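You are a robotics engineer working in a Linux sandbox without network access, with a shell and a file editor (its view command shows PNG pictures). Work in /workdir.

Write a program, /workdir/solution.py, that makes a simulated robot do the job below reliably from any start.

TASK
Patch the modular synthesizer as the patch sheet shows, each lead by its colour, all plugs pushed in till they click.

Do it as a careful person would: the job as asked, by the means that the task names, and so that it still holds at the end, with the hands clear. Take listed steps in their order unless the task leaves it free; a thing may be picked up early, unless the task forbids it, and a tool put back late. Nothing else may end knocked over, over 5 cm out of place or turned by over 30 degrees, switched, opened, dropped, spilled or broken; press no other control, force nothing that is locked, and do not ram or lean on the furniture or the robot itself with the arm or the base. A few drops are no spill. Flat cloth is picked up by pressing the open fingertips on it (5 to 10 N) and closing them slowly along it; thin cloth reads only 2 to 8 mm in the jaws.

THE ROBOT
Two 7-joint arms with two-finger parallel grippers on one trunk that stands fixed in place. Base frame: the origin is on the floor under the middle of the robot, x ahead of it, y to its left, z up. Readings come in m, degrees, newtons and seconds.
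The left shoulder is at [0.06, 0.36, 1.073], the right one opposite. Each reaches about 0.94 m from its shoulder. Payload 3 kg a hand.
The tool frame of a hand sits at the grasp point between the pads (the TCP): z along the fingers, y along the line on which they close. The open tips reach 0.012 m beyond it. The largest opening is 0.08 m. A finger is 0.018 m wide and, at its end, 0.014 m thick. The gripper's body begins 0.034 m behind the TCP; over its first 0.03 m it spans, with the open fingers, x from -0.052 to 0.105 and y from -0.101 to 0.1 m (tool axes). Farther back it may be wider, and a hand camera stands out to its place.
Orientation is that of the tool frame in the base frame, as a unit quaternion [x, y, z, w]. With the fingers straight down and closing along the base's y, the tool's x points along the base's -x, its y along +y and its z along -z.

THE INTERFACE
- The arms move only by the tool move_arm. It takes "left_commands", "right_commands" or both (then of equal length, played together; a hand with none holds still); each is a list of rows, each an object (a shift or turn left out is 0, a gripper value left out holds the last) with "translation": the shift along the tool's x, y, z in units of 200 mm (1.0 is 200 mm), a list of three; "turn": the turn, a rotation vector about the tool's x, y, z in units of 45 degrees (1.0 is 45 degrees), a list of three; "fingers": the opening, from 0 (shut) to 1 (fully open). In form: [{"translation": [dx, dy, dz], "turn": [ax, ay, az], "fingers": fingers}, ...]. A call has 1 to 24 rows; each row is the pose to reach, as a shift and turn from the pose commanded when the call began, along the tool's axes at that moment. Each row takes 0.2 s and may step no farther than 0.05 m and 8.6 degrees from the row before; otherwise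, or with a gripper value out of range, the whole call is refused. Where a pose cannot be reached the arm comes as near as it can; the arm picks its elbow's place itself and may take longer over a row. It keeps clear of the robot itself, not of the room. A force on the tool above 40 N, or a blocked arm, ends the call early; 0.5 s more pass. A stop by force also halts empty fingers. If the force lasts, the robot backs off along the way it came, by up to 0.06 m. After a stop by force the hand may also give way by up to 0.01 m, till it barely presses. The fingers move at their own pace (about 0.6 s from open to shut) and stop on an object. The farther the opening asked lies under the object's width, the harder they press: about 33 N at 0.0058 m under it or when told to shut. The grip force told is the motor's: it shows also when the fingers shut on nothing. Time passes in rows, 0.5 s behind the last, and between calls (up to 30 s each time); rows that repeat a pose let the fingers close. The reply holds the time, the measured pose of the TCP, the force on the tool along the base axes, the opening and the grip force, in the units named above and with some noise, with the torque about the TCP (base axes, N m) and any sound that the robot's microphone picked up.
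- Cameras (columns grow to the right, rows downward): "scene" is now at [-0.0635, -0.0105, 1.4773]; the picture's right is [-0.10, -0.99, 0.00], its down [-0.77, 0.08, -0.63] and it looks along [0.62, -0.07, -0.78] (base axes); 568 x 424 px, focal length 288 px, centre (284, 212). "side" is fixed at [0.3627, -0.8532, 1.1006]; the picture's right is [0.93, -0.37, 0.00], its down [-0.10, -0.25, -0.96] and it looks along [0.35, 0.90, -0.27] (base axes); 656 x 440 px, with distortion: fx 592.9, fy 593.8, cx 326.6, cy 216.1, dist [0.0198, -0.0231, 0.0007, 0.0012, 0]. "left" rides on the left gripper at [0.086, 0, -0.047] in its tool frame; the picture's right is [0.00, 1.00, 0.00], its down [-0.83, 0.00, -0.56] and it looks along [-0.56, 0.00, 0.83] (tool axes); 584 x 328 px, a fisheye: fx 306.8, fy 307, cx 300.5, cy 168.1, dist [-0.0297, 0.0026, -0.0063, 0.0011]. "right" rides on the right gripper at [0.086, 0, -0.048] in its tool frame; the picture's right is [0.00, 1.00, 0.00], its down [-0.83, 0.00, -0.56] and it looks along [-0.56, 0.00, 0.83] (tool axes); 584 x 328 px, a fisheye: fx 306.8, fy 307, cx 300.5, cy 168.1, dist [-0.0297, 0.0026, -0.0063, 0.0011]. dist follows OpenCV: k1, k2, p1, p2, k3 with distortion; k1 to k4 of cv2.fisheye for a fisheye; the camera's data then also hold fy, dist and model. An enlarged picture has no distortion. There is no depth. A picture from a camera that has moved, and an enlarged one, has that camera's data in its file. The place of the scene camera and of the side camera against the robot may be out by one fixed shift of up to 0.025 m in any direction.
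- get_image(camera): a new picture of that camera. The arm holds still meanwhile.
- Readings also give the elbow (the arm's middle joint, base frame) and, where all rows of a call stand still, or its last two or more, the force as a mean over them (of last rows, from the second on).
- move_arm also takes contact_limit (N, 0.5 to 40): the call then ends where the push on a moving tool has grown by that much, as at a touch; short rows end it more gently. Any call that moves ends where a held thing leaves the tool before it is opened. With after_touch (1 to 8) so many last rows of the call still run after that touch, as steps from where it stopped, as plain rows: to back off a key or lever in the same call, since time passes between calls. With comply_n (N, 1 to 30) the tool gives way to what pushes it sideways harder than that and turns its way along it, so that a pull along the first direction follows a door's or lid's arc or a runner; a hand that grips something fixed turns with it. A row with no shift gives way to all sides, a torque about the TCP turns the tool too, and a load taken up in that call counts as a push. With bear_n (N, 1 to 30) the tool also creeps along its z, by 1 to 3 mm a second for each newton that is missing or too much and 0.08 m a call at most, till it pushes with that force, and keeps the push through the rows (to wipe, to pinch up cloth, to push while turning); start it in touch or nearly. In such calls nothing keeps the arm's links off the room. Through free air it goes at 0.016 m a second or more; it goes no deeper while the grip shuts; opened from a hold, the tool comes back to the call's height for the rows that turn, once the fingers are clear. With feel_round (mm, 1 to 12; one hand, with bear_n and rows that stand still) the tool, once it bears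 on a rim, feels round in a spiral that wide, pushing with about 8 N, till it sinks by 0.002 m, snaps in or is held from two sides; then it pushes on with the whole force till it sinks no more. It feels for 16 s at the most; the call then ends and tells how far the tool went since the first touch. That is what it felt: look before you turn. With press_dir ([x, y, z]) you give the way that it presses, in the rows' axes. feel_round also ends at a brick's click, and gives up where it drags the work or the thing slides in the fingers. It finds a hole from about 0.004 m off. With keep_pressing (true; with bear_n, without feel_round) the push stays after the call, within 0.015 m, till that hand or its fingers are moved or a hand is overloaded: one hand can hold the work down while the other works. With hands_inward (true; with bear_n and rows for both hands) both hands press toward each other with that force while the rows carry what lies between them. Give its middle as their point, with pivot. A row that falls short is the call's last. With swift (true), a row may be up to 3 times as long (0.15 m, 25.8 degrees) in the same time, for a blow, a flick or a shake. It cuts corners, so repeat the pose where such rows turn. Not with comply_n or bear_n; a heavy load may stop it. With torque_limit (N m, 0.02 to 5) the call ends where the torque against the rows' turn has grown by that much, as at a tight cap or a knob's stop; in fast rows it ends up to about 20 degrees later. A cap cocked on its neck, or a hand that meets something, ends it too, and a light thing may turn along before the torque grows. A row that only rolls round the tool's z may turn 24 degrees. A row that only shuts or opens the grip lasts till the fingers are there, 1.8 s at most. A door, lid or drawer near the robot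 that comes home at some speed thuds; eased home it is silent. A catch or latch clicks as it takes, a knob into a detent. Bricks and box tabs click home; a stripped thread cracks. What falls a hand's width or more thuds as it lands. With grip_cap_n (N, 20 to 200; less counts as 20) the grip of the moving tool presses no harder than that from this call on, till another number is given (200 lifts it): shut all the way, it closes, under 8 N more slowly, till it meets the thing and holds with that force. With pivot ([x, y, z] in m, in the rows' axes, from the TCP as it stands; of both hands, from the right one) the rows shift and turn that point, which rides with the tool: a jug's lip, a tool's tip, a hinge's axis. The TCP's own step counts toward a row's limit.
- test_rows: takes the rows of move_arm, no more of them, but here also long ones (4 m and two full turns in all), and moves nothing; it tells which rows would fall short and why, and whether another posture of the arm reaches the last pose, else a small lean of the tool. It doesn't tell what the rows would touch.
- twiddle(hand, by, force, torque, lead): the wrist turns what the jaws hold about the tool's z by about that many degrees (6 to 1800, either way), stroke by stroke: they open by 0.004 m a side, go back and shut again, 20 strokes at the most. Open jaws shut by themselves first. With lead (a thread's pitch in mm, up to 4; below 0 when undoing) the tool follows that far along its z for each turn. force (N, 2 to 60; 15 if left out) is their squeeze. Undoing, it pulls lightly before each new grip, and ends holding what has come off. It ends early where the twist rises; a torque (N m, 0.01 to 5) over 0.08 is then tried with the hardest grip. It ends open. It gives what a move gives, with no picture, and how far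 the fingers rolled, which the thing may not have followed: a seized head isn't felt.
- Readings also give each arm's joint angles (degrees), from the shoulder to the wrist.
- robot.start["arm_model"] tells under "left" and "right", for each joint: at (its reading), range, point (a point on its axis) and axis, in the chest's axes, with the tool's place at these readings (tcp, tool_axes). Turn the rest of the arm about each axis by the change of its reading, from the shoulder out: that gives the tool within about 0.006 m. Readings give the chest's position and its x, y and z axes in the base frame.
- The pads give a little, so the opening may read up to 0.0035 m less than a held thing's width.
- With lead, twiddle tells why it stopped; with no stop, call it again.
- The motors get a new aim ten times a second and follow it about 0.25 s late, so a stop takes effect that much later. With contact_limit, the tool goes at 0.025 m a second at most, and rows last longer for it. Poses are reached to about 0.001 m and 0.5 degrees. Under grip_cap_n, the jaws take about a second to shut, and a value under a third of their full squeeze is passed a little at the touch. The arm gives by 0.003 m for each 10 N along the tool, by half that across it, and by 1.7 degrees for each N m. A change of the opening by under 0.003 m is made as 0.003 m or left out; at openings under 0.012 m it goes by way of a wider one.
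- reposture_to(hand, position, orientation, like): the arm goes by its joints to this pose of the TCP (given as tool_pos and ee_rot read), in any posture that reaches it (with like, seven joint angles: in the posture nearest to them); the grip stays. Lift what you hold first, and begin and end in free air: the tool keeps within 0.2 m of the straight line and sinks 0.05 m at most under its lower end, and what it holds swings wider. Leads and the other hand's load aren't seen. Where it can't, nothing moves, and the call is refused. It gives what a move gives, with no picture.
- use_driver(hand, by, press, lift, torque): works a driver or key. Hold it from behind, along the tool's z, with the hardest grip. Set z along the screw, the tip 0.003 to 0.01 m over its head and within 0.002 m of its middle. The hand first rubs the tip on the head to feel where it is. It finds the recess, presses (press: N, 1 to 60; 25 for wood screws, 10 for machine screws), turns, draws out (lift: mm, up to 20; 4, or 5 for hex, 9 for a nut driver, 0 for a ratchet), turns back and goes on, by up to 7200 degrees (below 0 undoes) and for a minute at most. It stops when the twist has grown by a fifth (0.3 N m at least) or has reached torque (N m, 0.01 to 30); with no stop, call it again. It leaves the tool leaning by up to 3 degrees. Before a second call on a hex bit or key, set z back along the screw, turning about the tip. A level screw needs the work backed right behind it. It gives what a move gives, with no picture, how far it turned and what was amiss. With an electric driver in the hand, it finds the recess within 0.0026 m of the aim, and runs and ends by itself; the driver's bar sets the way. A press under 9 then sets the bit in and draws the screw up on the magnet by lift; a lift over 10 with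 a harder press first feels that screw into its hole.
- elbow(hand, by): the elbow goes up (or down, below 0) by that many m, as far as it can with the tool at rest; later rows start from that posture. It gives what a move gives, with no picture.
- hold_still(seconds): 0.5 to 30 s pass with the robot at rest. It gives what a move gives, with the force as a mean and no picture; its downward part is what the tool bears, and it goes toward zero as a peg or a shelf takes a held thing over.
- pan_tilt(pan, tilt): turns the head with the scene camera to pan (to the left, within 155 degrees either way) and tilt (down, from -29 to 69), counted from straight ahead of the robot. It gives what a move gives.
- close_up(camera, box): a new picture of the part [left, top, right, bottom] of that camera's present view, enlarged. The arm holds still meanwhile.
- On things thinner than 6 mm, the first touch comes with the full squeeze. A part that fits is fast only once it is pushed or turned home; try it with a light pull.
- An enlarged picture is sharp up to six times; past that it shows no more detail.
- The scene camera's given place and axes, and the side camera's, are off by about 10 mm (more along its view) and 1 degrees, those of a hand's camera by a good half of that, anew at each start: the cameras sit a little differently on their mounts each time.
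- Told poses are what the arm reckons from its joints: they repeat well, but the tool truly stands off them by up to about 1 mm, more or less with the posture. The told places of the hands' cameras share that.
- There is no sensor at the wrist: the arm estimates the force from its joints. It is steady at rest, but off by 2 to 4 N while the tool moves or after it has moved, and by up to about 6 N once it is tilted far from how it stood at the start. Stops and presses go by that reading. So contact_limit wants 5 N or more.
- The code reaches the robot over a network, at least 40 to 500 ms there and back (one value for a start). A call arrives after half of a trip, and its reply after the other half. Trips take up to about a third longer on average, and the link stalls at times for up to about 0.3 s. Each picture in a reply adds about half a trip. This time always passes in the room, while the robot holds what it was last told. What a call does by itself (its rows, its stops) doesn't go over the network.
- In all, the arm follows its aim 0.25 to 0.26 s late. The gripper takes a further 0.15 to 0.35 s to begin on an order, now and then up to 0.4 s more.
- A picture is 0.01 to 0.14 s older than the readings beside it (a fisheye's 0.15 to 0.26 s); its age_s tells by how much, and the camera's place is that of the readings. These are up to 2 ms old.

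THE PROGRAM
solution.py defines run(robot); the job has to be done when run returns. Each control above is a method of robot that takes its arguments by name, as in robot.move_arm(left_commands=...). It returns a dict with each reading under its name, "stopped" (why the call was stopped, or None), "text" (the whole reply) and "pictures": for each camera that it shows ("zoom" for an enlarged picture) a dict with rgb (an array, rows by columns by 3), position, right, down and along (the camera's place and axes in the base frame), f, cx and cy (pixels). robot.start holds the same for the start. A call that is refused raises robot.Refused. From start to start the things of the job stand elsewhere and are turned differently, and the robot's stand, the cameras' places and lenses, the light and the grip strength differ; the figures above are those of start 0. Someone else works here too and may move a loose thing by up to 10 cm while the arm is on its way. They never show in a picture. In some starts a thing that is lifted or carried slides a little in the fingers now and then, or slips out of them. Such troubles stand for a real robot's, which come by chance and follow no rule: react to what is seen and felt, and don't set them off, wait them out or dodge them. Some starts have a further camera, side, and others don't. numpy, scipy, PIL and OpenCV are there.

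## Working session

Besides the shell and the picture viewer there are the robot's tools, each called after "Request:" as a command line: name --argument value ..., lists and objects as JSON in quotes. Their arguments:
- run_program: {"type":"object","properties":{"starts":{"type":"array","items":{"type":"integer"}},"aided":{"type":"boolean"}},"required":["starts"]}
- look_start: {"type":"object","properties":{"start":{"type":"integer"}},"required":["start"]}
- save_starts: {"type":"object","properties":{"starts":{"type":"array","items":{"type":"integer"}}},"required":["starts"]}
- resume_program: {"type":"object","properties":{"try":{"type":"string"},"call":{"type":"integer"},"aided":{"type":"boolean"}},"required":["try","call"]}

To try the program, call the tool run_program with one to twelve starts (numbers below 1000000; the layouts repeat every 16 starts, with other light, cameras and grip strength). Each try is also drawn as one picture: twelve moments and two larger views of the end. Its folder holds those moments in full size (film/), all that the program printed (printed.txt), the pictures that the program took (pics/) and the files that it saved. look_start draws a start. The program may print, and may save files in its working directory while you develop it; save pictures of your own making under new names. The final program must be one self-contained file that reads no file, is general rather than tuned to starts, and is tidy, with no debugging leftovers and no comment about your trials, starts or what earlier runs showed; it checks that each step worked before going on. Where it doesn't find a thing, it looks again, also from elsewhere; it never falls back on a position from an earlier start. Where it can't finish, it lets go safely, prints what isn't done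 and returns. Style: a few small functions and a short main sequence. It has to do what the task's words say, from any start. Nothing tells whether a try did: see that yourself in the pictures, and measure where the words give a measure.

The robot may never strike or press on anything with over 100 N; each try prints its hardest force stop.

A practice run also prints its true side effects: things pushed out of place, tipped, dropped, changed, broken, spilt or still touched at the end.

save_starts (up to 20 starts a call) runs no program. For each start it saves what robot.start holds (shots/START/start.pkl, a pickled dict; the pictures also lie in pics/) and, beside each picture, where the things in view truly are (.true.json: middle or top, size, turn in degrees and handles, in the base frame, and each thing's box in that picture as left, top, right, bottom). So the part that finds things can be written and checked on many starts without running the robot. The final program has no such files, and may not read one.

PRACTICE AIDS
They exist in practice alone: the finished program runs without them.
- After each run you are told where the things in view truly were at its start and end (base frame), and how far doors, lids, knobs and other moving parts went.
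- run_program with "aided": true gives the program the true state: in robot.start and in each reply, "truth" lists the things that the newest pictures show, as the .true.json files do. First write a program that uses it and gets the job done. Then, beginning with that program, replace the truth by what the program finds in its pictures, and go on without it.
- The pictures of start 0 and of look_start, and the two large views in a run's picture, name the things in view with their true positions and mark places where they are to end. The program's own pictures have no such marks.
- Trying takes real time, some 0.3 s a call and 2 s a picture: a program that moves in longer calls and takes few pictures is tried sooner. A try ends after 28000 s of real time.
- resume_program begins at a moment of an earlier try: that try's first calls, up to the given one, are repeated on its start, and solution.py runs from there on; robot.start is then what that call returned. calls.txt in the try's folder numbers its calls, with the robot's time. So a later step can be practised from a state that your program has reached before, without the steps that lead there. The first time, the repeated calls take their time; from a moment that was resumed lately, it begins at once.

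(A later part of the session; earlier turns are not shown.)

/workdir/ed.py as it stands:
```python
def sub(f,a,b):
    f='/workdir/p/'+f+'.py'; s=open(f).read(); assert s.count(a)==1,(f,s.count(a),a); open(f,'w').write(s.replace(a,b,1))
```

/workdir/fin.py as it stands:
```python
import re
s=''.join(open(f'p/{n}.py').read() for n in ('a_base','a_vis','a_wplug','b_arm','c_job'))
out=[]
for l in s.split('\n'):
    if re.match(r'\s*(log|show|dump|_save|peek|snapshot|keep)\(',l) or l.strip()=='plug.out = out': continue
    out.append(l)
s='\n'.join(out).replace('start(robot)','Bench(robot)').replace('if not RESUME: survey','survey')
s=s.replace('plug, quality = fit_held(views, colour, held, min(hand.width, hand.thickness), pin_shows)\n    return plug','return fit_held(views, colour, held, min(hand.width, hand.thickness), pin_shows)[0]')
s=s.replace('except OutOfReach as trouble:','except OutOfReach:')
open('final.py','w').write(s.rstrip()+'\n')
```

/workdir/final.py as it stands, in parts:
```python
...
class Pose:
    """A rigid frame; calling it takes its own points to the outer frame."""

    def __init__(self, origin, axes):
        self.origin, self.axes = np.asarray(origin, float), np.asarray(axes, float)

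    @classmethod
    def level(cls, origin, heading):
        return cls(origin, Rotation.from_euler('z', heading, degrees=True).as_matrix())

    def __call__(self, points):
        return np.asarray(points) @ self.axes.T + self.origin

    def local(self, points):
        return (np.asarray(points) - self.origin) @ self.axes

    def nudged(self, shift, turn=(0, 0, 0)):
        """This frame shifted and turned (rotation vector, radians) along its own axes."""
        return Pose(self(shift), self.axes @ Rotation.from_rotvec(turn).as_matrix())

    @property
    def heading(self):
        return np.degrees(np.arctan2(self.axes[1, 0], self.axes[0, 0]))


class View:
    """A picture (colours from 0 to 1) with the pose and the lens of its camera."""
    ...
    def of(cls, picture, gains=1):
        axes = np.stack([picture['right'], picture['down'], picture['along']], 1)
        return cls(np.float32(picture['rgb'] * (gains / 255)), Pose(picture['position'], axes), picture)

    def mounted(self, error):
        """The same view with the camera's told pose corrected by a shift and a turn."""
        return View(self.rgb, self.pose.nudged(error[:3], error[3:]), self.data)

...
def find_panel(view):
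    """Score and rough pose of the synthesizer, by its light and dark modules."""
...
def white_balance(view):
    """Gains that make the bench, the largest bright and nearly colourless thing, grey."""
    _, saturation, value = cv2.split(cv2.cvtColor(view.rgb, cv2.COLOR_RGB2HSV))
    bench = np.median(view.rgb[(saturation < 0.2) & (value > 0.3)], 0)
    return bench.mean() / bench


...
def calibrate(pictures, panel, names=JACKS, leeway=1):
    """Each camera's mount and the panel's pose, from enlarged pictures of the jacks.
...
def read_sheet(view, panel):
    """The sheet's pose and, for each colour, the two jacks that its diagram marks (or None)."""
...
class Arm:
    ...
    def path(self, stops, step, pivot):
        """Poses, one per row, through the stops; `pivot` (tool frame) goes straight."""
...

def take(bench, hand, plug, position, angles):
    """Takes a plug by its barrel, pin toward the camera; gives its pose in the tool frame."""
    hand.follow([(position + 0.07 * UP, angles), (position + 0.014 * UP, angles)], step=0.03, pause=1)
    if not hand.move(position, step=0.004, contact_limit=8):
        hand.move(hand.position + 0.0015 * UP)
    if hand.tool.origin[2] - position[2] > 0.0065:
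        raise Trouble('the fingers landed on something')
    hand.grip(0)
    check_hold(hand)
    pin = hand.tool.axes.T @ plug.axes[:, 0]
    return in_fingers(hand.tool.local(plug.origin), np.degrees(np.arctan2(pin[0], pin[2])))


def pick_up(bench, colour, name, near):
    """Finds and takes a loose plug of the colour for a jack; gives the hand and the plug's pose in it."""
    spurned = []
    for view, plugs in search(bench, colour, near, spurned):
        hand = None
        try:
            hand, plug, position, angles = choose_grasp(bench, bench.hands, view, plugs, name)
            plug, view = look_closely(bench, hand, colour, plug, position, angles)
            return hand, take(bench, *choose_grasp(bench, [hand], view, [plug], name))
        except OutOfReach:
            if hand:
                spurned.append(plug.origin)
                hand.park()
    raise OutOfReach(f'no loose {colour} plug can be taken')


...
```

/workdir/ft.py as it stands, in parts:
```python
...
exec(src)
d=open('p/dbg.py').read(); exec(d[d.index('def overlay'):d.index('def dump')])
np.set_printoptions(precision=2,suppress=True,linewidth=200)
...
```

```bash
cd /workdir && python3 - <<'E'
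from ed import sub
sub('b_arm', """    @property
    def force(self):
        return np.array(self.reply[self.name + '_contact_force'])

""", "")
sub('c_job', "def take(bench, hand, plug, position, angles):", "def take(hand, plug, position, angles):")
sub('c_job', "take(bench, *choose_grasp", "take(*choose_grasp")
open('p/dbg.py','a').write("Arm.force=property(lambda self:np.array(self.reply[self.name+'_contact_force']))\n")
E
python3 fin.py && cp final.py solution.py && python3 -m py_compile solution.py && sed -n 1095,1250p solution.py
```

```text
# ---------------------------------------------------------------- checking and recovering

def review(bench, colours):
    """Looks at these leads' jacks from up to three sides and notes which are empty and how high the plugs stand."""
    wanted = {name: colour for colour in colours for name in bench.patch[colour]}
    heights = {}
    for yaw, name in product((0, 35, -35), sorted(wanted, key=lambda name: JACKS[name][0])):
        if name in heights and not SEATED / 2 < median_low(heights[name]) < np.inf:
            continue
        hand, point = bench.nearer(JACKS[name][0]), bench.panel(JACKS[name] + [0.02, 0, 0.008])
        bench.other(hand).park()
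        if hand.position[2] < bench.level + 0.15 or np.linalg.norm(hand.position - point) > 0.25:
            hand.move(point + bench.panel.axes @ [0, -0.1, 0.18], bench.facing(0, 20), opening=0)
        if hand.aim(point, bench.facing(yaw, 20), 0.23):
            view = hand.zoom(point, 80)
            found = {other: standing_height(view, bench.panel(JACKS[other]), wanted[other])
                     for other in wanted if view.sees(bench.panel(JACKS[other]), 40)}
            found.update(dict.fromkeys(spot_jacks(view, bench.panel, 0.002, wanted), np.inf))
            for other in found:
                if found[other] is not None:
                    heights.setdefault(other, []).append(found[other])
    bench.plugged.update({name: median_low(seen) for name, seen in heights.items()})
    bench.plugged = {name: height for name, height in bench.plugged.items() if height < np.inf}


def unplug(bench, colour, name):
    """Pulls out the plug that stands in a jack; gives the hand and the plug's pose in it."""
    hand = bench.nearer(JACKS[name][0])
    position, angles = upright(bench, PLUGGING_GRIP, JACKS[name] + [0, 0, bench.plugged[name] - PIN])
    bench.other(hand).park()
    hand.move(position + bench.panel.axes @ [0, -0.04, 0.13], angles, opening=0.021)
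    if not hand.follow([(position - 0.04 * frame(angles)[:, 2], None), (position, None)], step=0.02, contact_limit=9):
        raise Trouble('the fingers landed on something')
    hand.grip(0)
    check_hold(hand)
    del bench.plugged[name]
    carry(hand, [(hand.position + 0.035 * UP, None)], 0.003)
    return hand, measure_held(hand, colour, PLUGGING_GRIP)


def let_go(bench, near):
    """Lays down what a hand holds in front of the synthesizer and takes both hands away."""
    holders = sorted((hand for hand in bench.hands if 0.001 < hand.width < 0.016), key=lambda hand: hand.width)[-1:]
    for hand in sorted(bench.hands, key=lambda hand: hand in holders):
        if hand in holders and hand.position[2] > bench.level + 0.03:
            along = bench.free_spot(near + np.array([0, 0.03, -0.03, 0.06, -0.06]))
            spot = bench.panel([along, -0.16, CASE[0, 2] + 0.03])
            hand.follow([(hand.position + 0.04 * UP, None), (spot + 0.15 * UP, bench.facing(0, -15)), (spot, None)],
                        step=0.02, contact_limit=12)
            hand.grip(0.06)
        if np.linalg.norm(hand.position - hand.home) > 0.01:
            hand.grip(max(hand.width, 0.021))
            back = hand.position - 0.06 * frame(hand.angles)[:, 2]
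            if abs(hand.angles[1]) > 50:
                hand.withdraw([(back, None)])
            else:
                hand.withdraw([(back, None), (np.r_[back[:2], max(back[2], 1.0)], None), (hand.home, [0, 0, 0])])
            hand.park()


def make_way(bench, colour, name):
    """Lays down the inner end of a lead that crosses a jack, to be plugged in again afterwards."""
    outer, inner = bench.ends(colour)
    if not bench.open_ends(colour):
        unplug(bench, colour, inner)
        let_go(bench, JACKS[outer][0] + 0.03 * np.sign(JACKS[outer][0] - JACKS[name][0]))


def plug_in(bench, colour, afresh):
    """Plugs in one more end of a lead; `afresh` pulls out the end that is in, to lay the other anew."""
    for name in bench.open_ends(colour):
        if name in bench.plugged:
            hand, held = unplug(bench, colour, name)
            return insert(bench, hand, colour, held, name, 0)
    first, second = bench.ends(colour)
    anchored = first in bench.plugged and not afresh
    name = second if anchored else first
    if first in bench.plugged and afresh:
        hand, held = unplug(bench, colour, first)
    else:
        near = JACKS[first][0] if anchored else 0.19 + 0.22 * np.sign(JACKS[first][0] - 0.2)
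        hand, held = pick_up(bench, colour, name, near)
    if jack_strain(bench, hand, name) > 20:
        carry(hand, [(hand.position + 0.1 * UP, None)])
        raise Trouble('the lead has to go over to the other hand')
    if anchored:
        held, yaw = bring_second(bench, hand, colour, held, JACKS[name], JACKS[first])
    else:
        held, yaw = bring_first(bench, hand, colour, held, JACKS[name])
    insert(bench, hand, colour, held, name, yaw)


def patch_lead(bench, colour, faults):
    """Plugs in both ends of a lead; after a trouble, lets go, looks at what is in and tries again."""
    last = None
    for _ in range(7):
        try:
            if isinstance(last, Crossed):
                make_way(bench, *last.args)
            plug_in(bench, colour, isinstance(last, OutOfReach))
            last = None
            if not bench.open_ends(colour):
                review(bench, [colour])
        except faults as trouble:
            last, anchors = trouble, [JACKS[name][0] for name in bench.patch[colour] if name in bench.plugged]
            let_go(bench, np.clip(bench.ahead, anchors[0] - 0.04, anchors[0] + 0.04) if anchors else bench.ahead)
            with suppress(*faults):
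                track_panel(bench)
                review(bench, [colour])
        if not bench.open_ends(colour):
            return


def patch_all(bench, faults):
    """Back row first and from the middle outward, so that no lead covers a jack still needed."""
    def rank(colour):
        first, second = (JACKS[name] for name in bench.patch[colour])
        return turns[colour] // 2, -first[1] - second[1], abs(first[0] + second[0] - CASE[:, 0].sum())

    turns = dict.fromkeys(bench.patch, 0)
    while (waiting := list(filter(bench.open_ends, bench.patch))) and sum(turns.values()) < 2 * len(turns):
        colour = min(waiting, key=rank)
        turns[colour] += 1
        patch_lead(bench, colour, faults)
        if not any(map(bench.open_ends, bench.patch)):
            review(bench, bench.patch)


def outcome(bench):
    if not bench.patch:
        return 'Not done: the whole patch'
    missing = [f'{colour} to {name}' for colour in bench.patch for name in bench.open_ends(colour)]
    return 'Not done: ' + ', '.join(missing) if missing else 'All plugs are in.'


def run(robot):
    bench = Bench(robot)
    faults = (Trouble, robot.Refused, ValueError, cv2.error)  # the last two: a fit to a poor picture
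    try:
        survey(bench)
        patch_all(bench, faults)
    except faults as trouble:
        print('Stopped:', trouble)
        with suppress(*faults):
            let_go(bench, bench.ahead if bench.panel else 0)
    for hand in bench.hands:
        hand.grip(0.08)
        hand.park()
    print(outcome(bench))
```

Request:
run_program --starts '[76,77,78,79,80,81,82,83,84,85,86,87]'

```text
start 76: the program ran to its end; ended at 1765 s after 894 calls; force stops 0; side effects: none; picture: runs/031_start76/film.png
truly, at the start (base frame, m): yellow patch lead middle [0.745, 0.433, 0.744]; yellow plug middle [0.734, 0.339, 0.746], turned 41.0 degrees; yellow plug middle [0.693, 0.35, 0.745], turned -41.0 degrees; green patch lead middle [0.721, -0.383, 0.744]; green plug middle [0.701, -0.289, 0.746], turned -130.0 degrees; green plug middle [0.744, -0.29, 0.745], turned 170.0 degrees; red patch lead middle [0.79, 0.461, 0.744]; red plug middle [0.818, 0.364, 0.745], turned -165.0 degrees; red plug middle [0.778, 0.372, 0.745], turned -159.0 degrees; blue patch lead middle [0.603, 0.395, 0.743]; blue plug middle [0.624, 0.302, 0.745], turned -141.0 degrees; blue plug middle [0.58, 0.302, 0.745], turned -41.0 degrees; orange patch lead middle [0.689, -0.373, 0.743]; orange plug middle [0.612, -0.316, 0.745], turned 177.0 degrees; orange plug middle [0.645, -0.287, 0.745], turned -178.0 degrees; purple patch lead middle [0.596, 0.013, 0.743]
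truly, at the end (base frame, m): yellow patch lead middle [0.816, 0.125, 0.823]; yellow plug middle [0.781, 0.188, 0.804], turned 149.0 degrees; yellow plug middle [0.772, 0.104, 0.804], turned 177.0 degrees; green patch lead middle [0.776, 0.038, 0.847]; green plug middle [0.721, -0.018, 0.803], turned -101.0 degrees; green plug middle [0.736, 0.109, 0.804], turned -74.0 degrees; red patch lead middle [0.804, 0.086, 0.828]; red plug middle [0.766, 0.062, 0.803], turned 134.0 degrees; red plug middle [0.777, 0.152, 0.804], turned 16.0 degrees; blue patch lead middle [0.781, 0.147, 0.844]; blue plug middle [0.751, 0.24, 0.804], turned -35.0 degrees; blue plug middle [0.731, 0.066, 0.804], turned 172.0 degrees; orange patch lead middle [0.803, -0.019, 0.827]; orange plug middle [0.762, 0.026, 0.803], turned -5.0 degrees; orange plug middle [0.751, -0.069, 0.804], turned -28.0 degrees; purple patch lead middle [0.773, -0.074, 0.825]
All plugs are in.

start 77: the program ran to its end; ended at 183 s after 91 calls; force stops 0; side effects: none; picture: runs/031_start77/film.png
truly, at the start (base frame, m): yellow patch lead middle [0.715, 0.458, 0.743]; yellow plug middle [0.71, 0.362, 0.745], turned -56.0 degrees; yellow plug middle [0.668, 0.375, 0.745], turned -156.0 degrees; green patch lead middle [0.71, -0.336, 0.743]; green plug middle [0.679, -0.245, 0.745], turned 46.0 degrees; green plug middle [0.723, -0.241, 0.745], turned 146.0 degrees; red patch lead middle [0.866, 0.43, 0.743]; red plug middle [0.837, 0.339, 0.745], turned -171.0 degrees; red plug middle [0.799, 0.362, 0.745], turned -171.0 degrees; blue patch lead middle [0.642, 0.403, 0.743]; blue plug middle [0.637, 0.308, 0.745], turned -156.0 degrees; blue plug middle [0.595, 0.32, 0.745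], turned -56.0 degrees; orange patch lead middle [0.538, -0.304, 0.743]; orange plug middle [0.558, -0.21, 0.745], turned 115.0 degrees; orange plug middle [0.597, -0.229, 0.745], turned 15.0 degrees; purple patch lead middle [0.641, 0.058, 0.743]
truly, at the end (base frame, m): yellow patch lead middle [0.715, 0.458, 0.743]; yellow plug middle [0.71, 0.362, 0.745], turned -56.0 degrees; yellow plug middle [0.668, 0.375, 0.745], turned -156.0 degrees; green patch lead middle [0.71, -0.336, 0.743]; green plug middle [0.679, -0.245, 0.745], turned 46.0 degrees; green plug middle [0.723, -0.241, 0.745], turned 146.0 degrees; red patch lead middle [0.866, 0.43, 0.743]; red plug middle [0.837, 0.339, 0.745], turned -171.0 degrees; red plug middle [0.799, 0.362, 0.745], turned -171.0 degrees; blue patch lead middle [0.642, 0.403, 0.743]; blue plug middle [0.637, 0.308, 0.745], turned -156.0 degrees; blue plug middle [0.595, 0.32, 0.745], turned -56.0 degrees; orange patch lead middle [0.538, -0.304, 0.743]; orange plug middle [0.558, -0.21, 0.745], turned 115.0 degrees; orange plug middle [0.597, -0.229, 0.745], turned 15.0 degrees; purple patch lead middle [0.641, 0.058, 0.743]
Stopped: the jacks or the patch sheet did not show well enough
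Not done: the whole patch

start 78: the program ran to its end; ended at 1279 s after 840 calls; force stops 0; side effects: none; picture: runs/031_start78/film.png
truly, at the start (base frame, m): yellow patch lead middle [0.596, 0.18, 0.744]; yellow plug middle [0.592, 0.084, 0.745], turned -165.0 degrees; yellow plug middle [0.55, 0.097, 0.745], turned -166.0 degrees; green patch lead middle [0.633, -0.364, 0.743]; green plug middle [0.606, -0.271, 0.745], turned 43.0 degrees; green plug middle [0.65, -0.269, 0.745], turned 143.0 degrees; red patch lead middle [0.781, 0.35, 0.743]; red plug middle [0.804, 0.257, 0.745], turned -139.0 degrees; red plug middle [0.76, 0.256, 0.745], turned -139.0 degrees; blue patch lead middle [0.599, 0.282, 0.743]; blue plug middle [0.637, 0.194, 0.745], turned -30.0 degrees; blue plug middle [0.594, 0.187, 0.745], turned -46.0 degrees; orange patch lead middle [0.582, -0.431, 0.743]; orange plug middle [0.548, -0.341, 0.745], turned 147.0 degrees; orange plug middle [0.592, -0.336, 0.745], turned 47.0 degrees; purple patch lead middle [0.614, -0.09, 0.743]
truly, at the end (base frame, m): yellow patch lead middle [0.824, 0.03, 0.838]; yellow plug middle [0.778, 0.079, 0.804], turned 18.0 degrees; yellow plug middle [0.776, -0.005, 0.803], turned 2.0 degrees; green patch lead middle [0.753, -0.063, 0.821]; green plug middle [0.737, -0.131, 0.804], turned 24.0 degrees; green plug middle [0.74, -0.004, 0.804], turned -115.0 degrees; red patch lead middle [0.754, 0.014, 0.818]; red plug middle [0.775, -0.048, 0.804], turned -177.0 degrees; red plug middle [0.777, 0.043, 0.804], turned 24.0 degrees; blue patch lead middle [0.779, 0.039, 0.854]; blue plug middle [0.743, 0.128, 0.804], turned -27.0 degrees; blue plug middle [0.739,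 -0.047, 0.803], turned 180.0 degrees; orange patch lead middle [0.813, -0.123, 0.827]; orange plug middle [0.772, -0.179, 0.804], turned -17.0 degrees; orange plug middle [0.774, -0.084, 0.804], turned 173.0 degrees; purple patch lead middle [0.804, -0.144, 0.83]
All plugs are in.

start 79: the program ran to its end; ended at 146 s after 91 calls; force stops 0; side effects: none; picture: runs/031_start79/film.png
truly, at the start (base frame, m): yellow patch lead middle [0.736, 0.454, 0.743]; yellow plug middle [0.727, 0.358, 0.745], turned -59.0 degrees; yellow plug middle [0.686, 0.372, 0.745], turned -158.0 degrees; green patch lead middle [0.596, -0.222, 0.743]; green plug middle [0.593, -0.126, 0.745], turned 32.0 degrees; green plug middle [0.636, -0.135, 0.745], turned 129.0 degrees; red patch lead middle [0.842, 0.41, 0.743]; red plug middle [0.845, 0.315, 0.745], turned -151.0 degrees; red plug middle [0.802, 0.323, 0.745], turned -151.0 degrees; blue patch lead middle [0.644, 0.364, 0.743]; blue plug middle [0.669, 0.272, 0.745], turned -138.0 degrees; blue plug middle [0.625, 0.271, 0.745], turned -39.0 degrees; orange patch lead middle [0.551, -0.324, 0.743]; orange plug middle [0.546, -0.228, 0.745], turned 29.0 degrees; orange plug middle [0.589, -0.237, 0.746], turned -100.0 degrees; purple patch lead middle [0.559, -0.053, 0.743]
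truly, at the end (base frame, m): yellow patch lead middle [0.736, 0.454, 0.743]; yellow plug middle [0.727, 0.358, 0.745], turned -59.0 degrees; yellow plug middle [0.686, 0.372, 0.745], turned -158.0 degrees; green patch lead middle [0.596, -0.222, 0.743]; green plug middle [0.593, -0.126, 0.745], turned 32.0 degrees; green plug middle [0.636, -0.135, 0.745], turned 129.0 degrees; red patch lead middle [0.842, 0.41, 0.743]; red plug middle [0.845, 0.315, 0.745], turned -151.0 degrees; red plug middle [0.802, 0.323, 0.745], turned -151.0 degrees; blue patch lead middle [0.644, 0.364, 0.743]; blue plug middle [0.669, 0.272, 0.745], turned -138.0 degrees; blue plug middle [0.625, 0.271, 0.745], turned -39.0 degrees; orange patch lead middle [0.551, -0.324, 0.743]; orange plug middle [0.546, -0.228, 0.745], turned 29.0 degrees; orange plug middle [0.589, -0.237, 0.746], turned -100.0 degrees; purple patch lead middle [0.559, -0.053, 0.743]
Stopped: the jacks or the patch sheet did not show well enough
Not done: the whole patch

start 80: the program ran to its end; ended at 1347 s after 815 calls; force stops 0; side effects: none; picture: runs/031_start80/film.png
truly, at the start (base frame, m): yellow patch lead middle [0.679, 0.228, 0.743]; yellow plug middle [0.656, 0.135, 0.745], turned -68.0 degrees; yellow plug middle [0.617, 0.155, 0.745], turned -167.0 degrees; green patch lead middle [0.573, -0.277, 0.743]; green plug middle [0.593, -0.183, 0.745], turned 15.0 degrees; green plug middle [0.633, -0.202, 0.745], turned 5.0 degrees; red patch lead middle [0.886, 0.368, 0.743]; red plug middle [0.891, 0.272, 0.745], turned -150.0 degrees; red plug middle [0.847, 0.28, 0.745], turned -150.0 degrees; blue patch lead middle [0.638, 0.398, 0.743]; blue plug middle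 [0.67, 0.308, 0.745], turned -134.0 degrees; blue plug middle [0.626, 0.303, 0.745], turned -34.0 degrees; orange patch lead middle [0.663, -0.365, 0.743]; orange plug middle [0.606, -0.288, 0.745], turned 62.0 degrees; orange plug middle [0.645, -0.27, 0.745], turned 64.0 degrees; purple patch lead middle [0.635, -0.101, 0.743]
truly, at the end (base frame, m): yellow patch lead middle [0.832, 0.101, 0.849]; yellow plug middle [0.793, 0.053, 0.803], turned -146.0 degrees; yellow plug middle [0.786, 0.137, 0.804], turned 28.0 degrees; green patch lead middle [0.807, -0.005, 0.854]; green plug middle [0.757, 0.05, 0.804], turned 159.0 degrees; green plug middle [0.768, -0.077, 0.804], turned 33.0 degrees; red patch lead middle [0.837, 0.046, 0.82]; red plug middle [0.796, 0.01, 0.804], turned 10.0 degrees; red plug middle [0.789, 0.101, 0.804], turned -16.0 degrees; blue patch lead middle [0.791, 0.098, 0.843]; blue plug middle [0.761, 0.007, 0.804], turned 114.0 degrees; blue plug middle [0.746, 0.182, 0.803], turned -20.0 degrees; orange patch lead middle [0.842, -0.059, 0.818]; orange plug middle [0.799, -0.026, 0.803], turned -177.0 degrees; orange plug middle [0.808, -0.121, 0.804], turned 25.0 degrees; purple patch lead middle [0.831, -0.083, 0.82]
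All plugs are in.

start 81: the program ran to its end; ended at 1330 s after 745 calls; force stops 0; side effects: none; picture: runs/031_start81/film.png
truly, at the start (base frame, m): yellow patch lead middle [0.651, 0.321, 0.743]; yellow plug middle [0.636, 0.226, 0.745], turned -63.0 degrees; yellow plug middle [0.595, 0.243, 0.745], turned -162.0 degrees; green patch lead middle [0.644, -0.185, 0.745]; green plug middle [0.572, -0.116, 0.745], turned 180.0 degrees; green plug middle [0.614, -0.103, 0.745], turned 161.0 degrees; red patch lead middle [0.888, 0.413, 0.743]; red plug middle [0.866, 0.32, 0.745], turned -167.0 degrees; red plug middle [0.827, 0.34, 0.745], turned -167.0 degrees; blue patch lead middle [0.588, 0.455, 0.743]; blue plug middle [0.609, 0.362, 0.745], turned -141.0 degrees; blue plug middle [0.565, 0.362, 0.745], turned -41.0 degrees; orange patch lead middle [0.582, -0.303, 0.743]; orange plug middle [0.61, -0.211, 0.745], turned 110.0 degrees; orange plug middle [0.648, -0.233, 0.745], turned -8.0 degrees; purple patch lead middle [0.651, 0.054, 0.743]
truly, at the end (base frame, m): yellow patch lead middle [0.823, 0.135, 0.851]; yellow plug middle [0.776, 0.089, 0.803], turned -152.0 degrees; yellow plug middle [0.781, 0.173, 0.804], turned 19.0 degrees; green patch lead middle [0.785, 0.031, 0.854]; green plug middle [0.732, -0.035, 0.804], turned 23.0 degrees; green plug middle [0.74, 0.091, 0.804], turned -25.0 degrees; red patch lead middle [0.819, 0.076, 0.821]; red plug middle [0.773, 0.046, 0.804], turned 21.0 degrees; red plug middle [0.779, 0.137, 0.804], turned -25.0 degrees; blue patch lead middle [0.781, 0.132, 0.851]; blue plug middle [0.748, 0.223, 0.804], turned -28.0 degrees; blue plug middle [0.738, 0.048,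 0.804], turned 177.0 degrees; orange patch lead middle [0.816, -0.035, 0.848]; orange plug middle [0.771, 0.01, 0.803], turned -166.0 degrees; orange plug middle [0.765, -0.086, 0.804], turned 17.0 degrees; purple patch lead middle [0.796, -0.054, 0.82]
All plugs are in.

start 82: the program ran to its end; ended at 1396 s after 771 calls; force stops 0; side effects: none; picture: runs/031_start82/film.png
truly, at the start (base frame, m): yellow patch lead middle [0.634, 0.444, 0.743]; yellow plug middle [0.674, 0.356, 0.745], turned -95.0 degrees; yellow plug middle [0.631, 0.348, 0.745], turned -129.0 degrees; green patch lead middle [0.749, -0.243, 0.743]; green plug middle [0.739, -0.148, 0.745], turned 33.0 degrees; green plug middle [0.783, -0.154, 0.745], turned 133.0 degrees; red patch lead middle [0.757, 0.528, 0.743]; red plug middle [0.799, 0.442, 0.745], turned -128.0 degrees; red plug middle [0.756, 0.433, 0.745], turned -128.0 degrees; blue patch lead middle [0.667, 0.532, 0.743]; blue plug middle [0.691, 0.439, 0.745], turned -139.0 degrees; blue plug middle [0.646, 0.439, 0.746], turned 90.0 degrees; orange patch lead middle [0.678, -0.239, 0.743]; orange plug middle [0.632, -0.155, 0.745], turned 155.0 degrees; orange plug middle [0.674, -0.144, 0.745], turned 55.0 degrees; purple patch lead middle [0.629, 0.176, 0.743]
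truly, at the end (base frame, m): yellow patch lead middle [0.795, 0.266, 0.859]; yellow plug middle [0.786, 0.191, 0.804], turned -155.0 degrees; yellow plug middle [0.79, 0.275, 0.804], turned 22.0 degrees; green patch lead middle [0.742, 0.091, 0.824]; green plug middle [0.744, 0.066, 0.804], turned -44.0 degrees; green plug middle [0.75, 0.193, 0.804], turned 177.0 degrees; red patch lead middle [0.829, 0.181, 0.819]; red plug middle [0.784, 0.148, 0.804], turned 24.0 degrees; red plug middle [0.788, 0.239, 0.804], turned -25.0 degrees; blue patch lead middle [0.785, 0.23, 0.855]; blue plug middle [0.756, 0.325, 0.804], turned -29.0 degrees; blue plug middle [0.748, 0.15, 0.803], turned -179.0 degrees; orange patch lead middle [0.762, 0.038, 0.813]; orange plug middle [0.782, 0.113, 0.804], turned 8.0 degrees; orange plug middle [0.778, 0.017, 0.804], turned -29.0 degrees; purple patch lead middle [0.756, 0.034, 0.826]
All plugs are in.

start 83: the program ran to its end; ended at 1147 s after 720 calls; force stops 0; side effects: none; picture: runs/031_start83/film.png
truly, at the start (base frame, m): yellow patch lead middle [0.638, 0.265, 0.743]; yellow plug middle [0.63, 0.172, 0.745], turned -49.0 degrees; yellow plug middle [0.587, 0.182, 0.745], turned -156.0 degrees; green patch lead middle [0.613, -0.315, 0.743]; green plug middle [0.611, -0.218, 0.745], turned 28.0 degrees; green plug middle [0.654, -0.228, 0.745], turned 128.0 degrees; red patch lead middle [0.787, 0.37, 0.743]; red plug middle [0.791, 0.275, 0.745], turned -151.0 degrees; red plug middle [0.748, 0.283, 0.745], turned -151.0 degrees; blue patch lead middle [0.629, 0.36, 0.743]; blue plug middle [0.606, 0.267, 0.745], turned -68.0 degrees; blue plug middle [0.567, 0.288, 0.745],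 turned -68.0 degrees; orange patch lead middle [0.673, -0.414, 0.743]; orange plug middle [0.647, -0.322, 0.745], turned 142.0 degrees; orange plug middle [0.691, -0.32, 0.745], turned 43.0 degrees; purple patch lead middle [0.526, -0.023, 0.743]
truly, at the end (base frame, m): yellow patch lead middle [0.745, 0.128, 0.837]; yellow plug middle [0.76, 0.054, 0.804], turned -178.0 degrees; yellow plug middle [0.763, 0.137, 0.804], turned 24.0 degrees; green patch lead middle [0.769, -0.009, 0.842]; green plug middle [0.724, 0.055, 0.804], turned 115.0 degrees; green plug middle [0.72, -0.072, 0.804], turned 23.0 degrees; red patch lead middle [0.802, 0.04, 0.818]; red plug middle [0.758, 0.01, 0.804], turned -1.0 degrees; red plug middle [0.761, 0.101, 0.804], turned -24.0 degrees; blue patch lead middle [0.765, 0.102, 0.841]; blue plug middle [0.723, 0.012, 0.804], turned 133.0 degrees; blue plug middle [0.728, 0.187, 0.803], turned -27.0 degrees; orange patch lead middle [0.796, -0.063, 0.821]; orange plug middle [0.757, -0.025, 0.804], turned 178.0 degrees; orange plug middle [0.754, -0.122, 0.804], turned 21.0 degrees; purple patch lead middle [0.783, -0.087, 0.82]
All plugs are in.

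start 84: the program ran to its end; ended at 1389 s after 776 calls; force stops 0; side effects: none; picture: runs/031_start84/film.png
truly, at the start (base frame, m): yellow patch lead middle [0.714, 0.351, 0.743]; yellow plug middle [0.719, 0.255, 0.745], turned -51.0 degrees; yellow plug middle [0.675, 0.263, 0.745], turned -150.0 degrees; green patch lead middle [0.57, -0.333, 0.744]; green plug middle [0.6, -0.242, 0.745], turned 4.0 degrees; green plug middle [0.637, -0.266, 0.745], turned 3.0 degrees; red patch lead middle [0.823, 0.316, 0.743]; red plug middle [0.849, 0.224, 0.745], turned -137.0 degrees; red plug middle [0.805, 0.222, 0.745], turned -137.0 degrees; blue patch lead middle [0.566, 0.244, 0.743]; blue plug middle [0.584, 0.151, 0.745], turned -142.0 degrees; blue plug middle [0.54, 0.153, 0.745], turned -43.0 degrees; orange patch lead middle [0.596, -0.437, 0.743]; orange plug middle [0.584, -0.341, 0.745], turned 113.0 degrees; orange plug middle [0.628, -0.346, 0.745], turned 33.0 degrees; purple patch lead middle [0.638, -0.178, 0.743]
truly, at the end (base frame, m): yellow patch lead middle [0.779, 0.025, 0.827]; yellow plug middle [0.785, -0.02, 0.804], turned 118.0 degrees; yellow plug middle [0.787, 0.064, 0.804], turned -28.0 degrees; green patch lead middle [0.796, -0.074, 0.833]; green plug middle [0.746, -0.146, 0.804], turned 22.0 degrees; green plug middle [0.749, -0.019, 0.804], turned -6.0 degrees; red patch lead middle [0.77, -0.004, 0.814]; red plug middle [0.784, -0.063, 0.804], turned -176.0 degrees; red plug middle [0.787, 0.028, 0.804], turned 24.0 degrees; blue patch lead middle [0.783, 0.024, 0.863]; blue plug middle [0.753, 0.113, 0.804], turned -28.0 degrees; blue plug middle [0.749, -0.062, 0.804], turned 178.0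 degrees; orange patch lead middle [0.821, -0.137, 0.818]; orange plug middle [0.783, -0.099, 0.803], turned -176.0 degrees; orange plug middle [0.781, -0.195, 0.804], turned 19.0 degrees; purple patch lead middle [0.812, -0.164, 0.822]
All plugs are in.

start 85: the program ran to its end; ended at 1358 s after 765 calls; force stops 0; side effects: none; picture: runs/031_start85/film.png
truly, at the start (base frame, m): yellow patch lead middle [0.674, 0.384, 0.743]; yellow plug middle [0.723, 0.302, 0.745], turned -22.0 degrees; yellow plug middle [0.681, 0.289, 0.745], turned -122.0 degrees; green patch lead middle [0.75, -0.395, 0.743]; green plug middle [0.679, -0.331, 0.745], turned 75.0 degrees; green plug middle [0.715, -0.306, 0.745], turned 175.0 degrees; red patch lead middle [0.853, 0.4, 0.743]; red plug middle [0.861, 0.305, 0.745], turned -149.0 degrees; red plug middle [0.817, 0.311, 0.745], turned -148.0 degrees; blue patch lead middle [0.549, 0.313, 0.743]; blue plug middle [0.622, 0.252, 0.745], turned -103.0 degrees; blue plug middle [0.587, 0.225, 0.745], turned -3.0 degrees; orange patch lead middle [0.586, -0.301, 0.743]; orange plug middle [0.583, -0.205, 0.745], turned 135.0 degrees; orange plug middle [0.626, -0.214, 0.745], turned 29.0 degrees; purple patch lead middle [0.594, -0.121, 0.743]
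truly, at the end (base frame, m): yellow patch lead middle [0.741, 0.092, 0.822]; yellow plug middle [0.75, 0.048, 0.803], turned 164.0 degrees; yellow plug middle [0.739, 0.131, 0.803], turned -21.0 degrees; green patch lead middle [0.768, -0.014, 0.847]; green plug middle [0.715, 0.043, 0.804], turned 102.0 degrees; green plug middle [0.731, -0.083, 0.804], turned 33.0 degrees; red patch lead middle [0.786, 0.044, 0.83]; red plug middle [0.756, 0.006, 0.804], turned -170.0 degrees; red plug middle [0.744, 0.096, 0.804], turned 35.0 degrees; blue patch lead middle [0.748, 0.09, 0.839]; blue plug middle [0.697, 0.174, 0.804], turned -18.0 degrees; blue plug middle [0.72, 0.001, 0.804], turned -163.0 degrees; orange patch lead middle [0.807, -0.064, 0.829]; orange plug middle [0.773, -0.125, 0.804], turned -15.0 degrees; orange plug middle [0.761, -0.03, 0.803], turned 177.0 degrees; purple patch lead middle [0.796, -0.088, 0.818]
All plugs are in.

start 86: the program ran to its end; ended at 2549 s after 1299 calls; force stops 0; side effects: none; picture: runs/031_start86/film.png
truly, at the start (base frame, m): yellow patch lead middle [0.686, 0.356, 0.743]; yellow plug middle [0.734, 0.273, 0.745], turned -23.0 degrees; yellow plug middle [0.692, 0.261, 0.745], turned -123.0 degrees; green patch lead middle [0.738, -0.486, 0.756]; green plug middle [0.686, -0.406, 0.746], turned 27.0 degrees; green plug middle [0.734, -0.394, 0.747], turned 5.0 degrees; red patch lead middle [0.901, 0.316, 0.743]; red plug middle [0.885, 0.222, 0.745], turned -163.0 degrees; red plug middle [0.844, 0.239, 0.745], turned -163.0 degrees; blue patch lead middle [0.597, 0.281, 0.743]; blue plug middle [0.651, 0.202, 0.745], turned -119.0 degrees; blue plug middle [0.609, 0.186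, 0.745], turned -19.0 degrees; orange patch lead middle [0.621, -0.338, 0.743]; orange plug middle [0.591, -0.247, 0.745], turned 50.0 degrees; orange plug middle [0.635, -0.243, 0.745], turned 45.0 degrees; purple patch lead middle [0.59, -0.177, 0.743]
truly, at the end (base frame, m): yellow patch lead middle [0.833, 0.021, 0.847]; yellow plug middle [0.778, -0.011, 0.804], turned -3.0 degrees; yellow plug middle [0.783, 0.073, 0.804], turned -28.0 degrees; green patch lead middle [0.778, -0.059, 0.851]; green plug middle [0.735, -0.136, 0.803], turned -66.0 degrees; green plug middle [0.742, -0.009, 0.803], turned -4.0 degrees; red patch lead middle [0.829, -0.019, 0.843]; red plug middle [0.776, -0.054, 0.804], turned -3.0 degrees; red plug middle [0.781, 0.037, 0.803], turned -22.0 degrees; blue patch lead middle [0.784, 0.032, 0.852]; blue plug middle [0.75, 0.123, 0.804], turned -29.0 degrees; blue plug middle [0.74, -0.052, 0.803], turned 178.0 degrees; orange patch lead middle [0.815, -0.136, 0.832]; orange plug middle [0.768, -0.186, 0.804], turned -26.0 degrees; orange plug middle [0.774, -0.09, 0.804], turned 153.0 degrees; purple patch lead middle [0.746, -0.185, 0.83]
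All plugs are in.

start 87: the program ran to its end; ended at 1164 s after 722 calls; force stops 0; side effects: none; picture: runs/031_start87/film.png
truly, at the start (base frame, m): yellow patch lead middle [0.712, 0.42, 0.743]; yellow plug middle [0.711, 0.324, 0.745], turned -54.0 degrees; yellow plug middle [0.669, 0.335, 0.745], turned -154.0 degrees; green patch lead middle [0.637, -0.227, 0.743]; green plug middle [0.586, -0.143, 0.745], turned 140.0 degrees; green plug middle [0.63, -0.146, 0.745], turned 76.0 degrees; red patch lead middle [0.9, 0.435, 0.743]; red plug middle [0.899, 0.339, 0.745], turned -154.0 degrees; red plug middle [0.856, 0.35, 0.745], turned -153.0 degrees; blue patch lead middle [0.569, 0.292, 0.743]; blue plug middle [0.628, 0.217, 0.745], turned -115.0 degrees; blue plug middle [0.588, 0.198, 0.745], turned -15.0 degrees; orange patch lead middle [0.573, -0.318, 0.743]; orange plug middle [0.576, -0.222, 0.745], turned 125.0 degrees; orange plug middle [0.618, -0.233, 0.745], turned 3.0 degrees; purple patch lead middle [0.603, 0.001, 0.743]
truly, at the end (base frame, m): yellow patch lead middle [0.793, 0.136, 0.844]; yellow plug middle [0.756, 0.088, 0.804], turned -174.0 degrees; yellow plug middle [0.745, 0.171, 0.804], turned 30.0 degrees; green patch lead middle [0.771, 0.038, 0.852]; green plug middle [0.737, -0.043, 0.804], turned 33.0 degrees; green plug middle [0.721, 0.083, 0.804], turned 7.0 degrees; red patch lead middle [0.801, 0.083, 0.821]; red plug middle [0.762, 0.045, 0.804], turned 35.0 degrees; red plug middle [0.75, 0.136, 0.804], turned -12.0 degrees; blue patch lead middle [0.756, 0.133, 0.846]; blue plug middle [0.726, 0.041, 0.804], turned 76.0 degrees; blue plug middle [0.703, 0.214, 0.804],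 turned -18.0 degrees; orange patch lead middle [0.812, -0.028, 0.865]; orange plug middle [0.766, 0.01, 0.804], turned -172.0 degrees; orange plug middle [0.779, -0.086, 0.804], turned 25.0 degrees; purple patch lead middle [0.787, -0.04, 0.819]
All plugs are in.
```

```bash
cd /workdir; ls runs/031_start77 runs/031_start77/pics | head -90; sed -n 1,34p runs/031_start77/calls.txt | cut -c1-200; cat dm.py
```

```text
runs/031_start77:
calls.txt
film
film.png
pics
printed.txt
solution.py

runs/031_start77/pics:
000_left.json
000_left.png
000_right.json
000_right.png
000_scene.json
000_scene.png
000_side.json
000_side.png
002_left.json
002_left.png
003_left.json
003_left.png
006_right.json
006_right.png
007_right.json
007_right.png
011_left.json
011_left.png
013_zoom.json
013_zoom.png
016_zoom.json
016_zoom.png
018_zoom.json
018_zoom.png
021_zoom.json
021_zoom.png
026_right.json
026_right.png
029_zoom.json
029_zoom.png
031_zoom.json
031_zoom.png
034_zoom.json
034_zoom.png
036_zoom.json
036_zoom.png
039_left.json
039_left.png
040_left.json
040_left.png
042_right.json
042_right.png
044_right.json
044_right.png
048_left.json
048_left.png
050_zoom.json
050_zoom.png
053_zoom.json
053_zoom.png
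055_zoom.json
055_zoom.png
058_zoom.json
058_zoom.png
063_right.json
063_right.png
066_zoom.json
066_zoom.png
068_zoom.json
068_zoom.png
071_zoom.json
071_zoom.png
073_zoom.json
073_zoom.png
076_left.json
076_left.png
077_left.json
077_left.png
079_right.json
079_right.png
081_right.json
081_right.png
084_left.json
084_left.png
087_zoom.json
087_zoom.png
089_zoom.json
089_zoom.png
092_zoom.json
092_zoom.png
094_zoom.json
1 1.9 s move_arm
2 2.3 s get_image
3 3.0 s get_image
4 5.6 s move_arm
5 6.0 s get_image
6 6.7 s get_image
7 9.1 s reposture_to
8 11.1 s move_arm
9 11.5 s get_image
10 13.9 s move_arm
11 14.3 s close_up
12 17.1 s move_arm
13 17.5 s close_up
14 20.7 s move_arm
15 21.2 s close_up
16 24.4 s move_arm
17 24.8 s close_up
18 26.8 s move_arm
19 30.7 s reposture_to
20 34.1 s move_arm
21 34.6 s get_image
22 37.2 s move_arm
23 37.7 s close_up
24 40.4 s move_arm
25 40.9 s close_up
26 44.1 s move_arm
27 44.6 s close_up
28 47.9 s move_arm
29 48.3 s close_up
30 51.7 s move_arm
31 52.1 s get_image
32 52.8 s get_image
33 56.6 s move_arm
34 57.1 s get_image
import sys, glob, cv2, numpy as np, os
# usage: dm.py run cols cell pattern...   (montage of files in a run folder)
run, cols, cell = sys.argv[1], int(sys.argv[2]), int(sys.argv[3])
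files=[]
for p in sys.argv[4:]:
    files+=sorted(glob.glob(f'runs/{run}/{p}'))
ims=[]
for f in files:
    im=cv2.imread(f); s=cell/max(im.shape[:2]); im=cv2.resize(im,None,fx=s,fy=s,interpolation=cv2.INTER_AREA if s<1 else cv2.INTER_CUBIC)
    cv2.putText(im,'/'.join(f.split('/')[1:]).replace('pics/','').replace('_start','s')[:-4],(3,14),0,0.45,(0,0,0),3); cv2.putText(im,'/'.join(f.split('/')[1:]).replace('pics/','').replace('_start','s')[:-4],(3,14),0,0.45,(255,255,255),1)
    ims.append(im)
rows=[]
for i in range(0,len(ims),cols):
    r=ims[i:i+cols]; h=max(x.shape[0] for x in r)
    row=np.zeros((h,cell*cols,3),np.uint8)
    for j,x in enumerate(r): row[:x.shape[0],j*cell:j*cell+x.shape[1]]=x[:,:cell]
    rows.append(row)
cv2.imwrite('v/m.png',np.vstack(rows)); print(len(ims))
```

```bash
cd /workdir && cat > sv.py <<'E'
# replay the survey of runs offline:  sv.py RUN...
import sys,glob,json,cv2,numpy as np,importlib.util,os
spec=importlib.util.spec_from_file_location('S',os.environ.get('SOL','final.py')); S=importlib.util.module_from_spec(spec); spec.loader.exec_module(S)
np.set_printoptions(precision=4,suppress=True,linewidth=200)
def load(f):
    d=json.load(open(f[:-4]+'.json')); d['rgb']=cv2.imread(f)[...,::-1].copy(); return d
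def rounds(run):
    fs=sorted(glob.glob(f'runs/{run}/pics/*.png'),key=lambda f:int(os.path.basename(f).split('_')[0])); fs=[f for f in fs if '/000_' not in f]
    kind=lambda f:f.split('_')[-1][:-4]; gains=[1,1]; i=0
    while i+4<len(fs) and [kind(f) for f in fs[i:i+5]]==['left','left','right','right','left'] and kind(fs[i+5])=='zoom':
        found=[]
        for h in (0,1):
            gains[h]=gains[h]*S.white_balance(S.View.of(load(fs[i+2*h]),gains[h]))
            found.append(S.find_panel(S.View.of(load(fs[i+2*h+1]),gains[h])))
        i+=4; pics=[]; sheets=[]
        for h,n in enumerate(('left','right')):
            assert kind(fs[i])==n
            sheets.append(S.View.of(load(fs[i]),gains[h])); i+=1
            while i<len(fs) and kind(fs[i])=='zoom': pics.append((h,S.View.of(load(fs[i]),gains[h]))); i+=1
        yield found,pics,sheets
if __name__=='__main__':
  for run in sys.argv[1:]:
    for found,pics,sheets in rounds(run):
        score,panel=max(found,key=lambda t:t[0])
        mounts,pose,counts,errors=S.calibrate(pics,panel)
        print(run,[round(f[0],2) for f in found],panel.origin,round(panel.heading,1),'->',pose.origin,round(pose.heading,1),counts,np.percentile(np.abs(errors),[50,85,100]),mounts.ravel())
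        for v,m in zip(sheets,mounts):
            sh,patch=S.read_sheet(v.mounted(m),pose); print('   sheet',pose.local(sh.origin),bool(patch))
E
python3 sv.py 031_start77 031_start79; python3 dm.py 031_start77 5 380 'pics/00[37]_*.png' 'pics/0[1-3]*.png'
```

```text
031_start77 [0.89, 0.9] [0.773 0.233 0.794] -96.0 -> [0.7885 0.2363 0.794 ] -96.4 [0, 3, 0, 0, 6, 9, 5, 6] [0.0286 0.12   0.248 ] [ 0.0021 -0.0028 -0.0055 -0.0007 -0.0037  0.0005 -0.0016  0.0056 -0.0068 -0.0107 -0.0138 -0.0009]
   sheet [ 0.0017  0.0885 -0.0535] True
   sheet [ 0.0053  0.0884 -0.0542] True
031_start77 [0.85, 0.9] [0.7728 0.2332 0.794 ] -96.0 -> [0.7913 0.2357 0.794 ] -97.0 [2, 1, 1, 1, 6, 9, 6, 7] [0.0777 0.3397 2.187 ] [-0.0124 -0.0109  0.0173 -0.0707  0.0354  0.0578  0.0003  0.0044 -0.0067 -0.0174 -0.022   0.0044]
   sheet [-0.0145  0.1591 -0.0402] False
   sheet [ 0.0053  0.0896 -0.0522] True
031_start77 [0.84, 0.9] [0.7726 0.2331 0.794 ] -96.0 -> [0.7915 0.2362 0.794 ] -97.0 [3, 1, 0, 0, 7, 9, 7, 7] [0.0715 0.2517 0.5276] [ 0.0097  0.0065  0.0264 -0.0372 -0.0422  0.0014  0.0007  0.0056 -0.0069 -0.0108 -0.0211  0.0052]
   sheet [ 0.0163  0.1074 -0.0337] True
   sheet [ 0.0055  0.0889 -0.0535] True
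031_start79 [0.86, 0.89] [0.7378 0.2215 0.794 ] -86.0 -> [0.7591 0.224  0.794 ] -87.0 [0, 10, 2, 4, 7, 9, 7, 6] [0.0367 0.0943 0.1993] [ 0.0029  0.0009  0.0011  0.0013 -0.0027  0.0022  0.0002  0.01    0.0019  0.0009 -0.0115  0.0112]
   sheet [-0.0113  0.1217 -0.0547] True
   sheet [-0.0057  0.1151 -0.0535] True
031_start79 [0.78, 0.89] [0.7379 0.2211 0.794 ] -86.0 -> [0.7577 0.224  0.794 ] -86.8 [0, 0, 0, 0, 7, 9, 7, 7] [0.0302 0.0926 0.1933] [ 0.      0.      0.      0.     -0.      0.     -0.0003  0.0097  0.0017  0.0001 -0.008   0.0088]
   sheet [-0.0071  0.1042 -0.0517] True
   sheet [-0.0087  0.1119 -0.0505] True
031_start79 [0.8, 0.89] [0.7377 0.221  0.794 ] -86.0 -> [0.754  0.2241 0.794 ] -86.2 [0, 0, 1, 3, 7, 11, 7, 7] [0.0491 0.2295 2.3857] [-0.0227  0.0736 -0.0455  0.2386 -0.0266  0.1167 -0.0022  0.0096  0.0016  0.0005  0.0004  0.0009]
   sheet [ 0.0144  0.0924 -0.0839] False
   sheet [-0.007   0.1154 -0.0531] True
13
```

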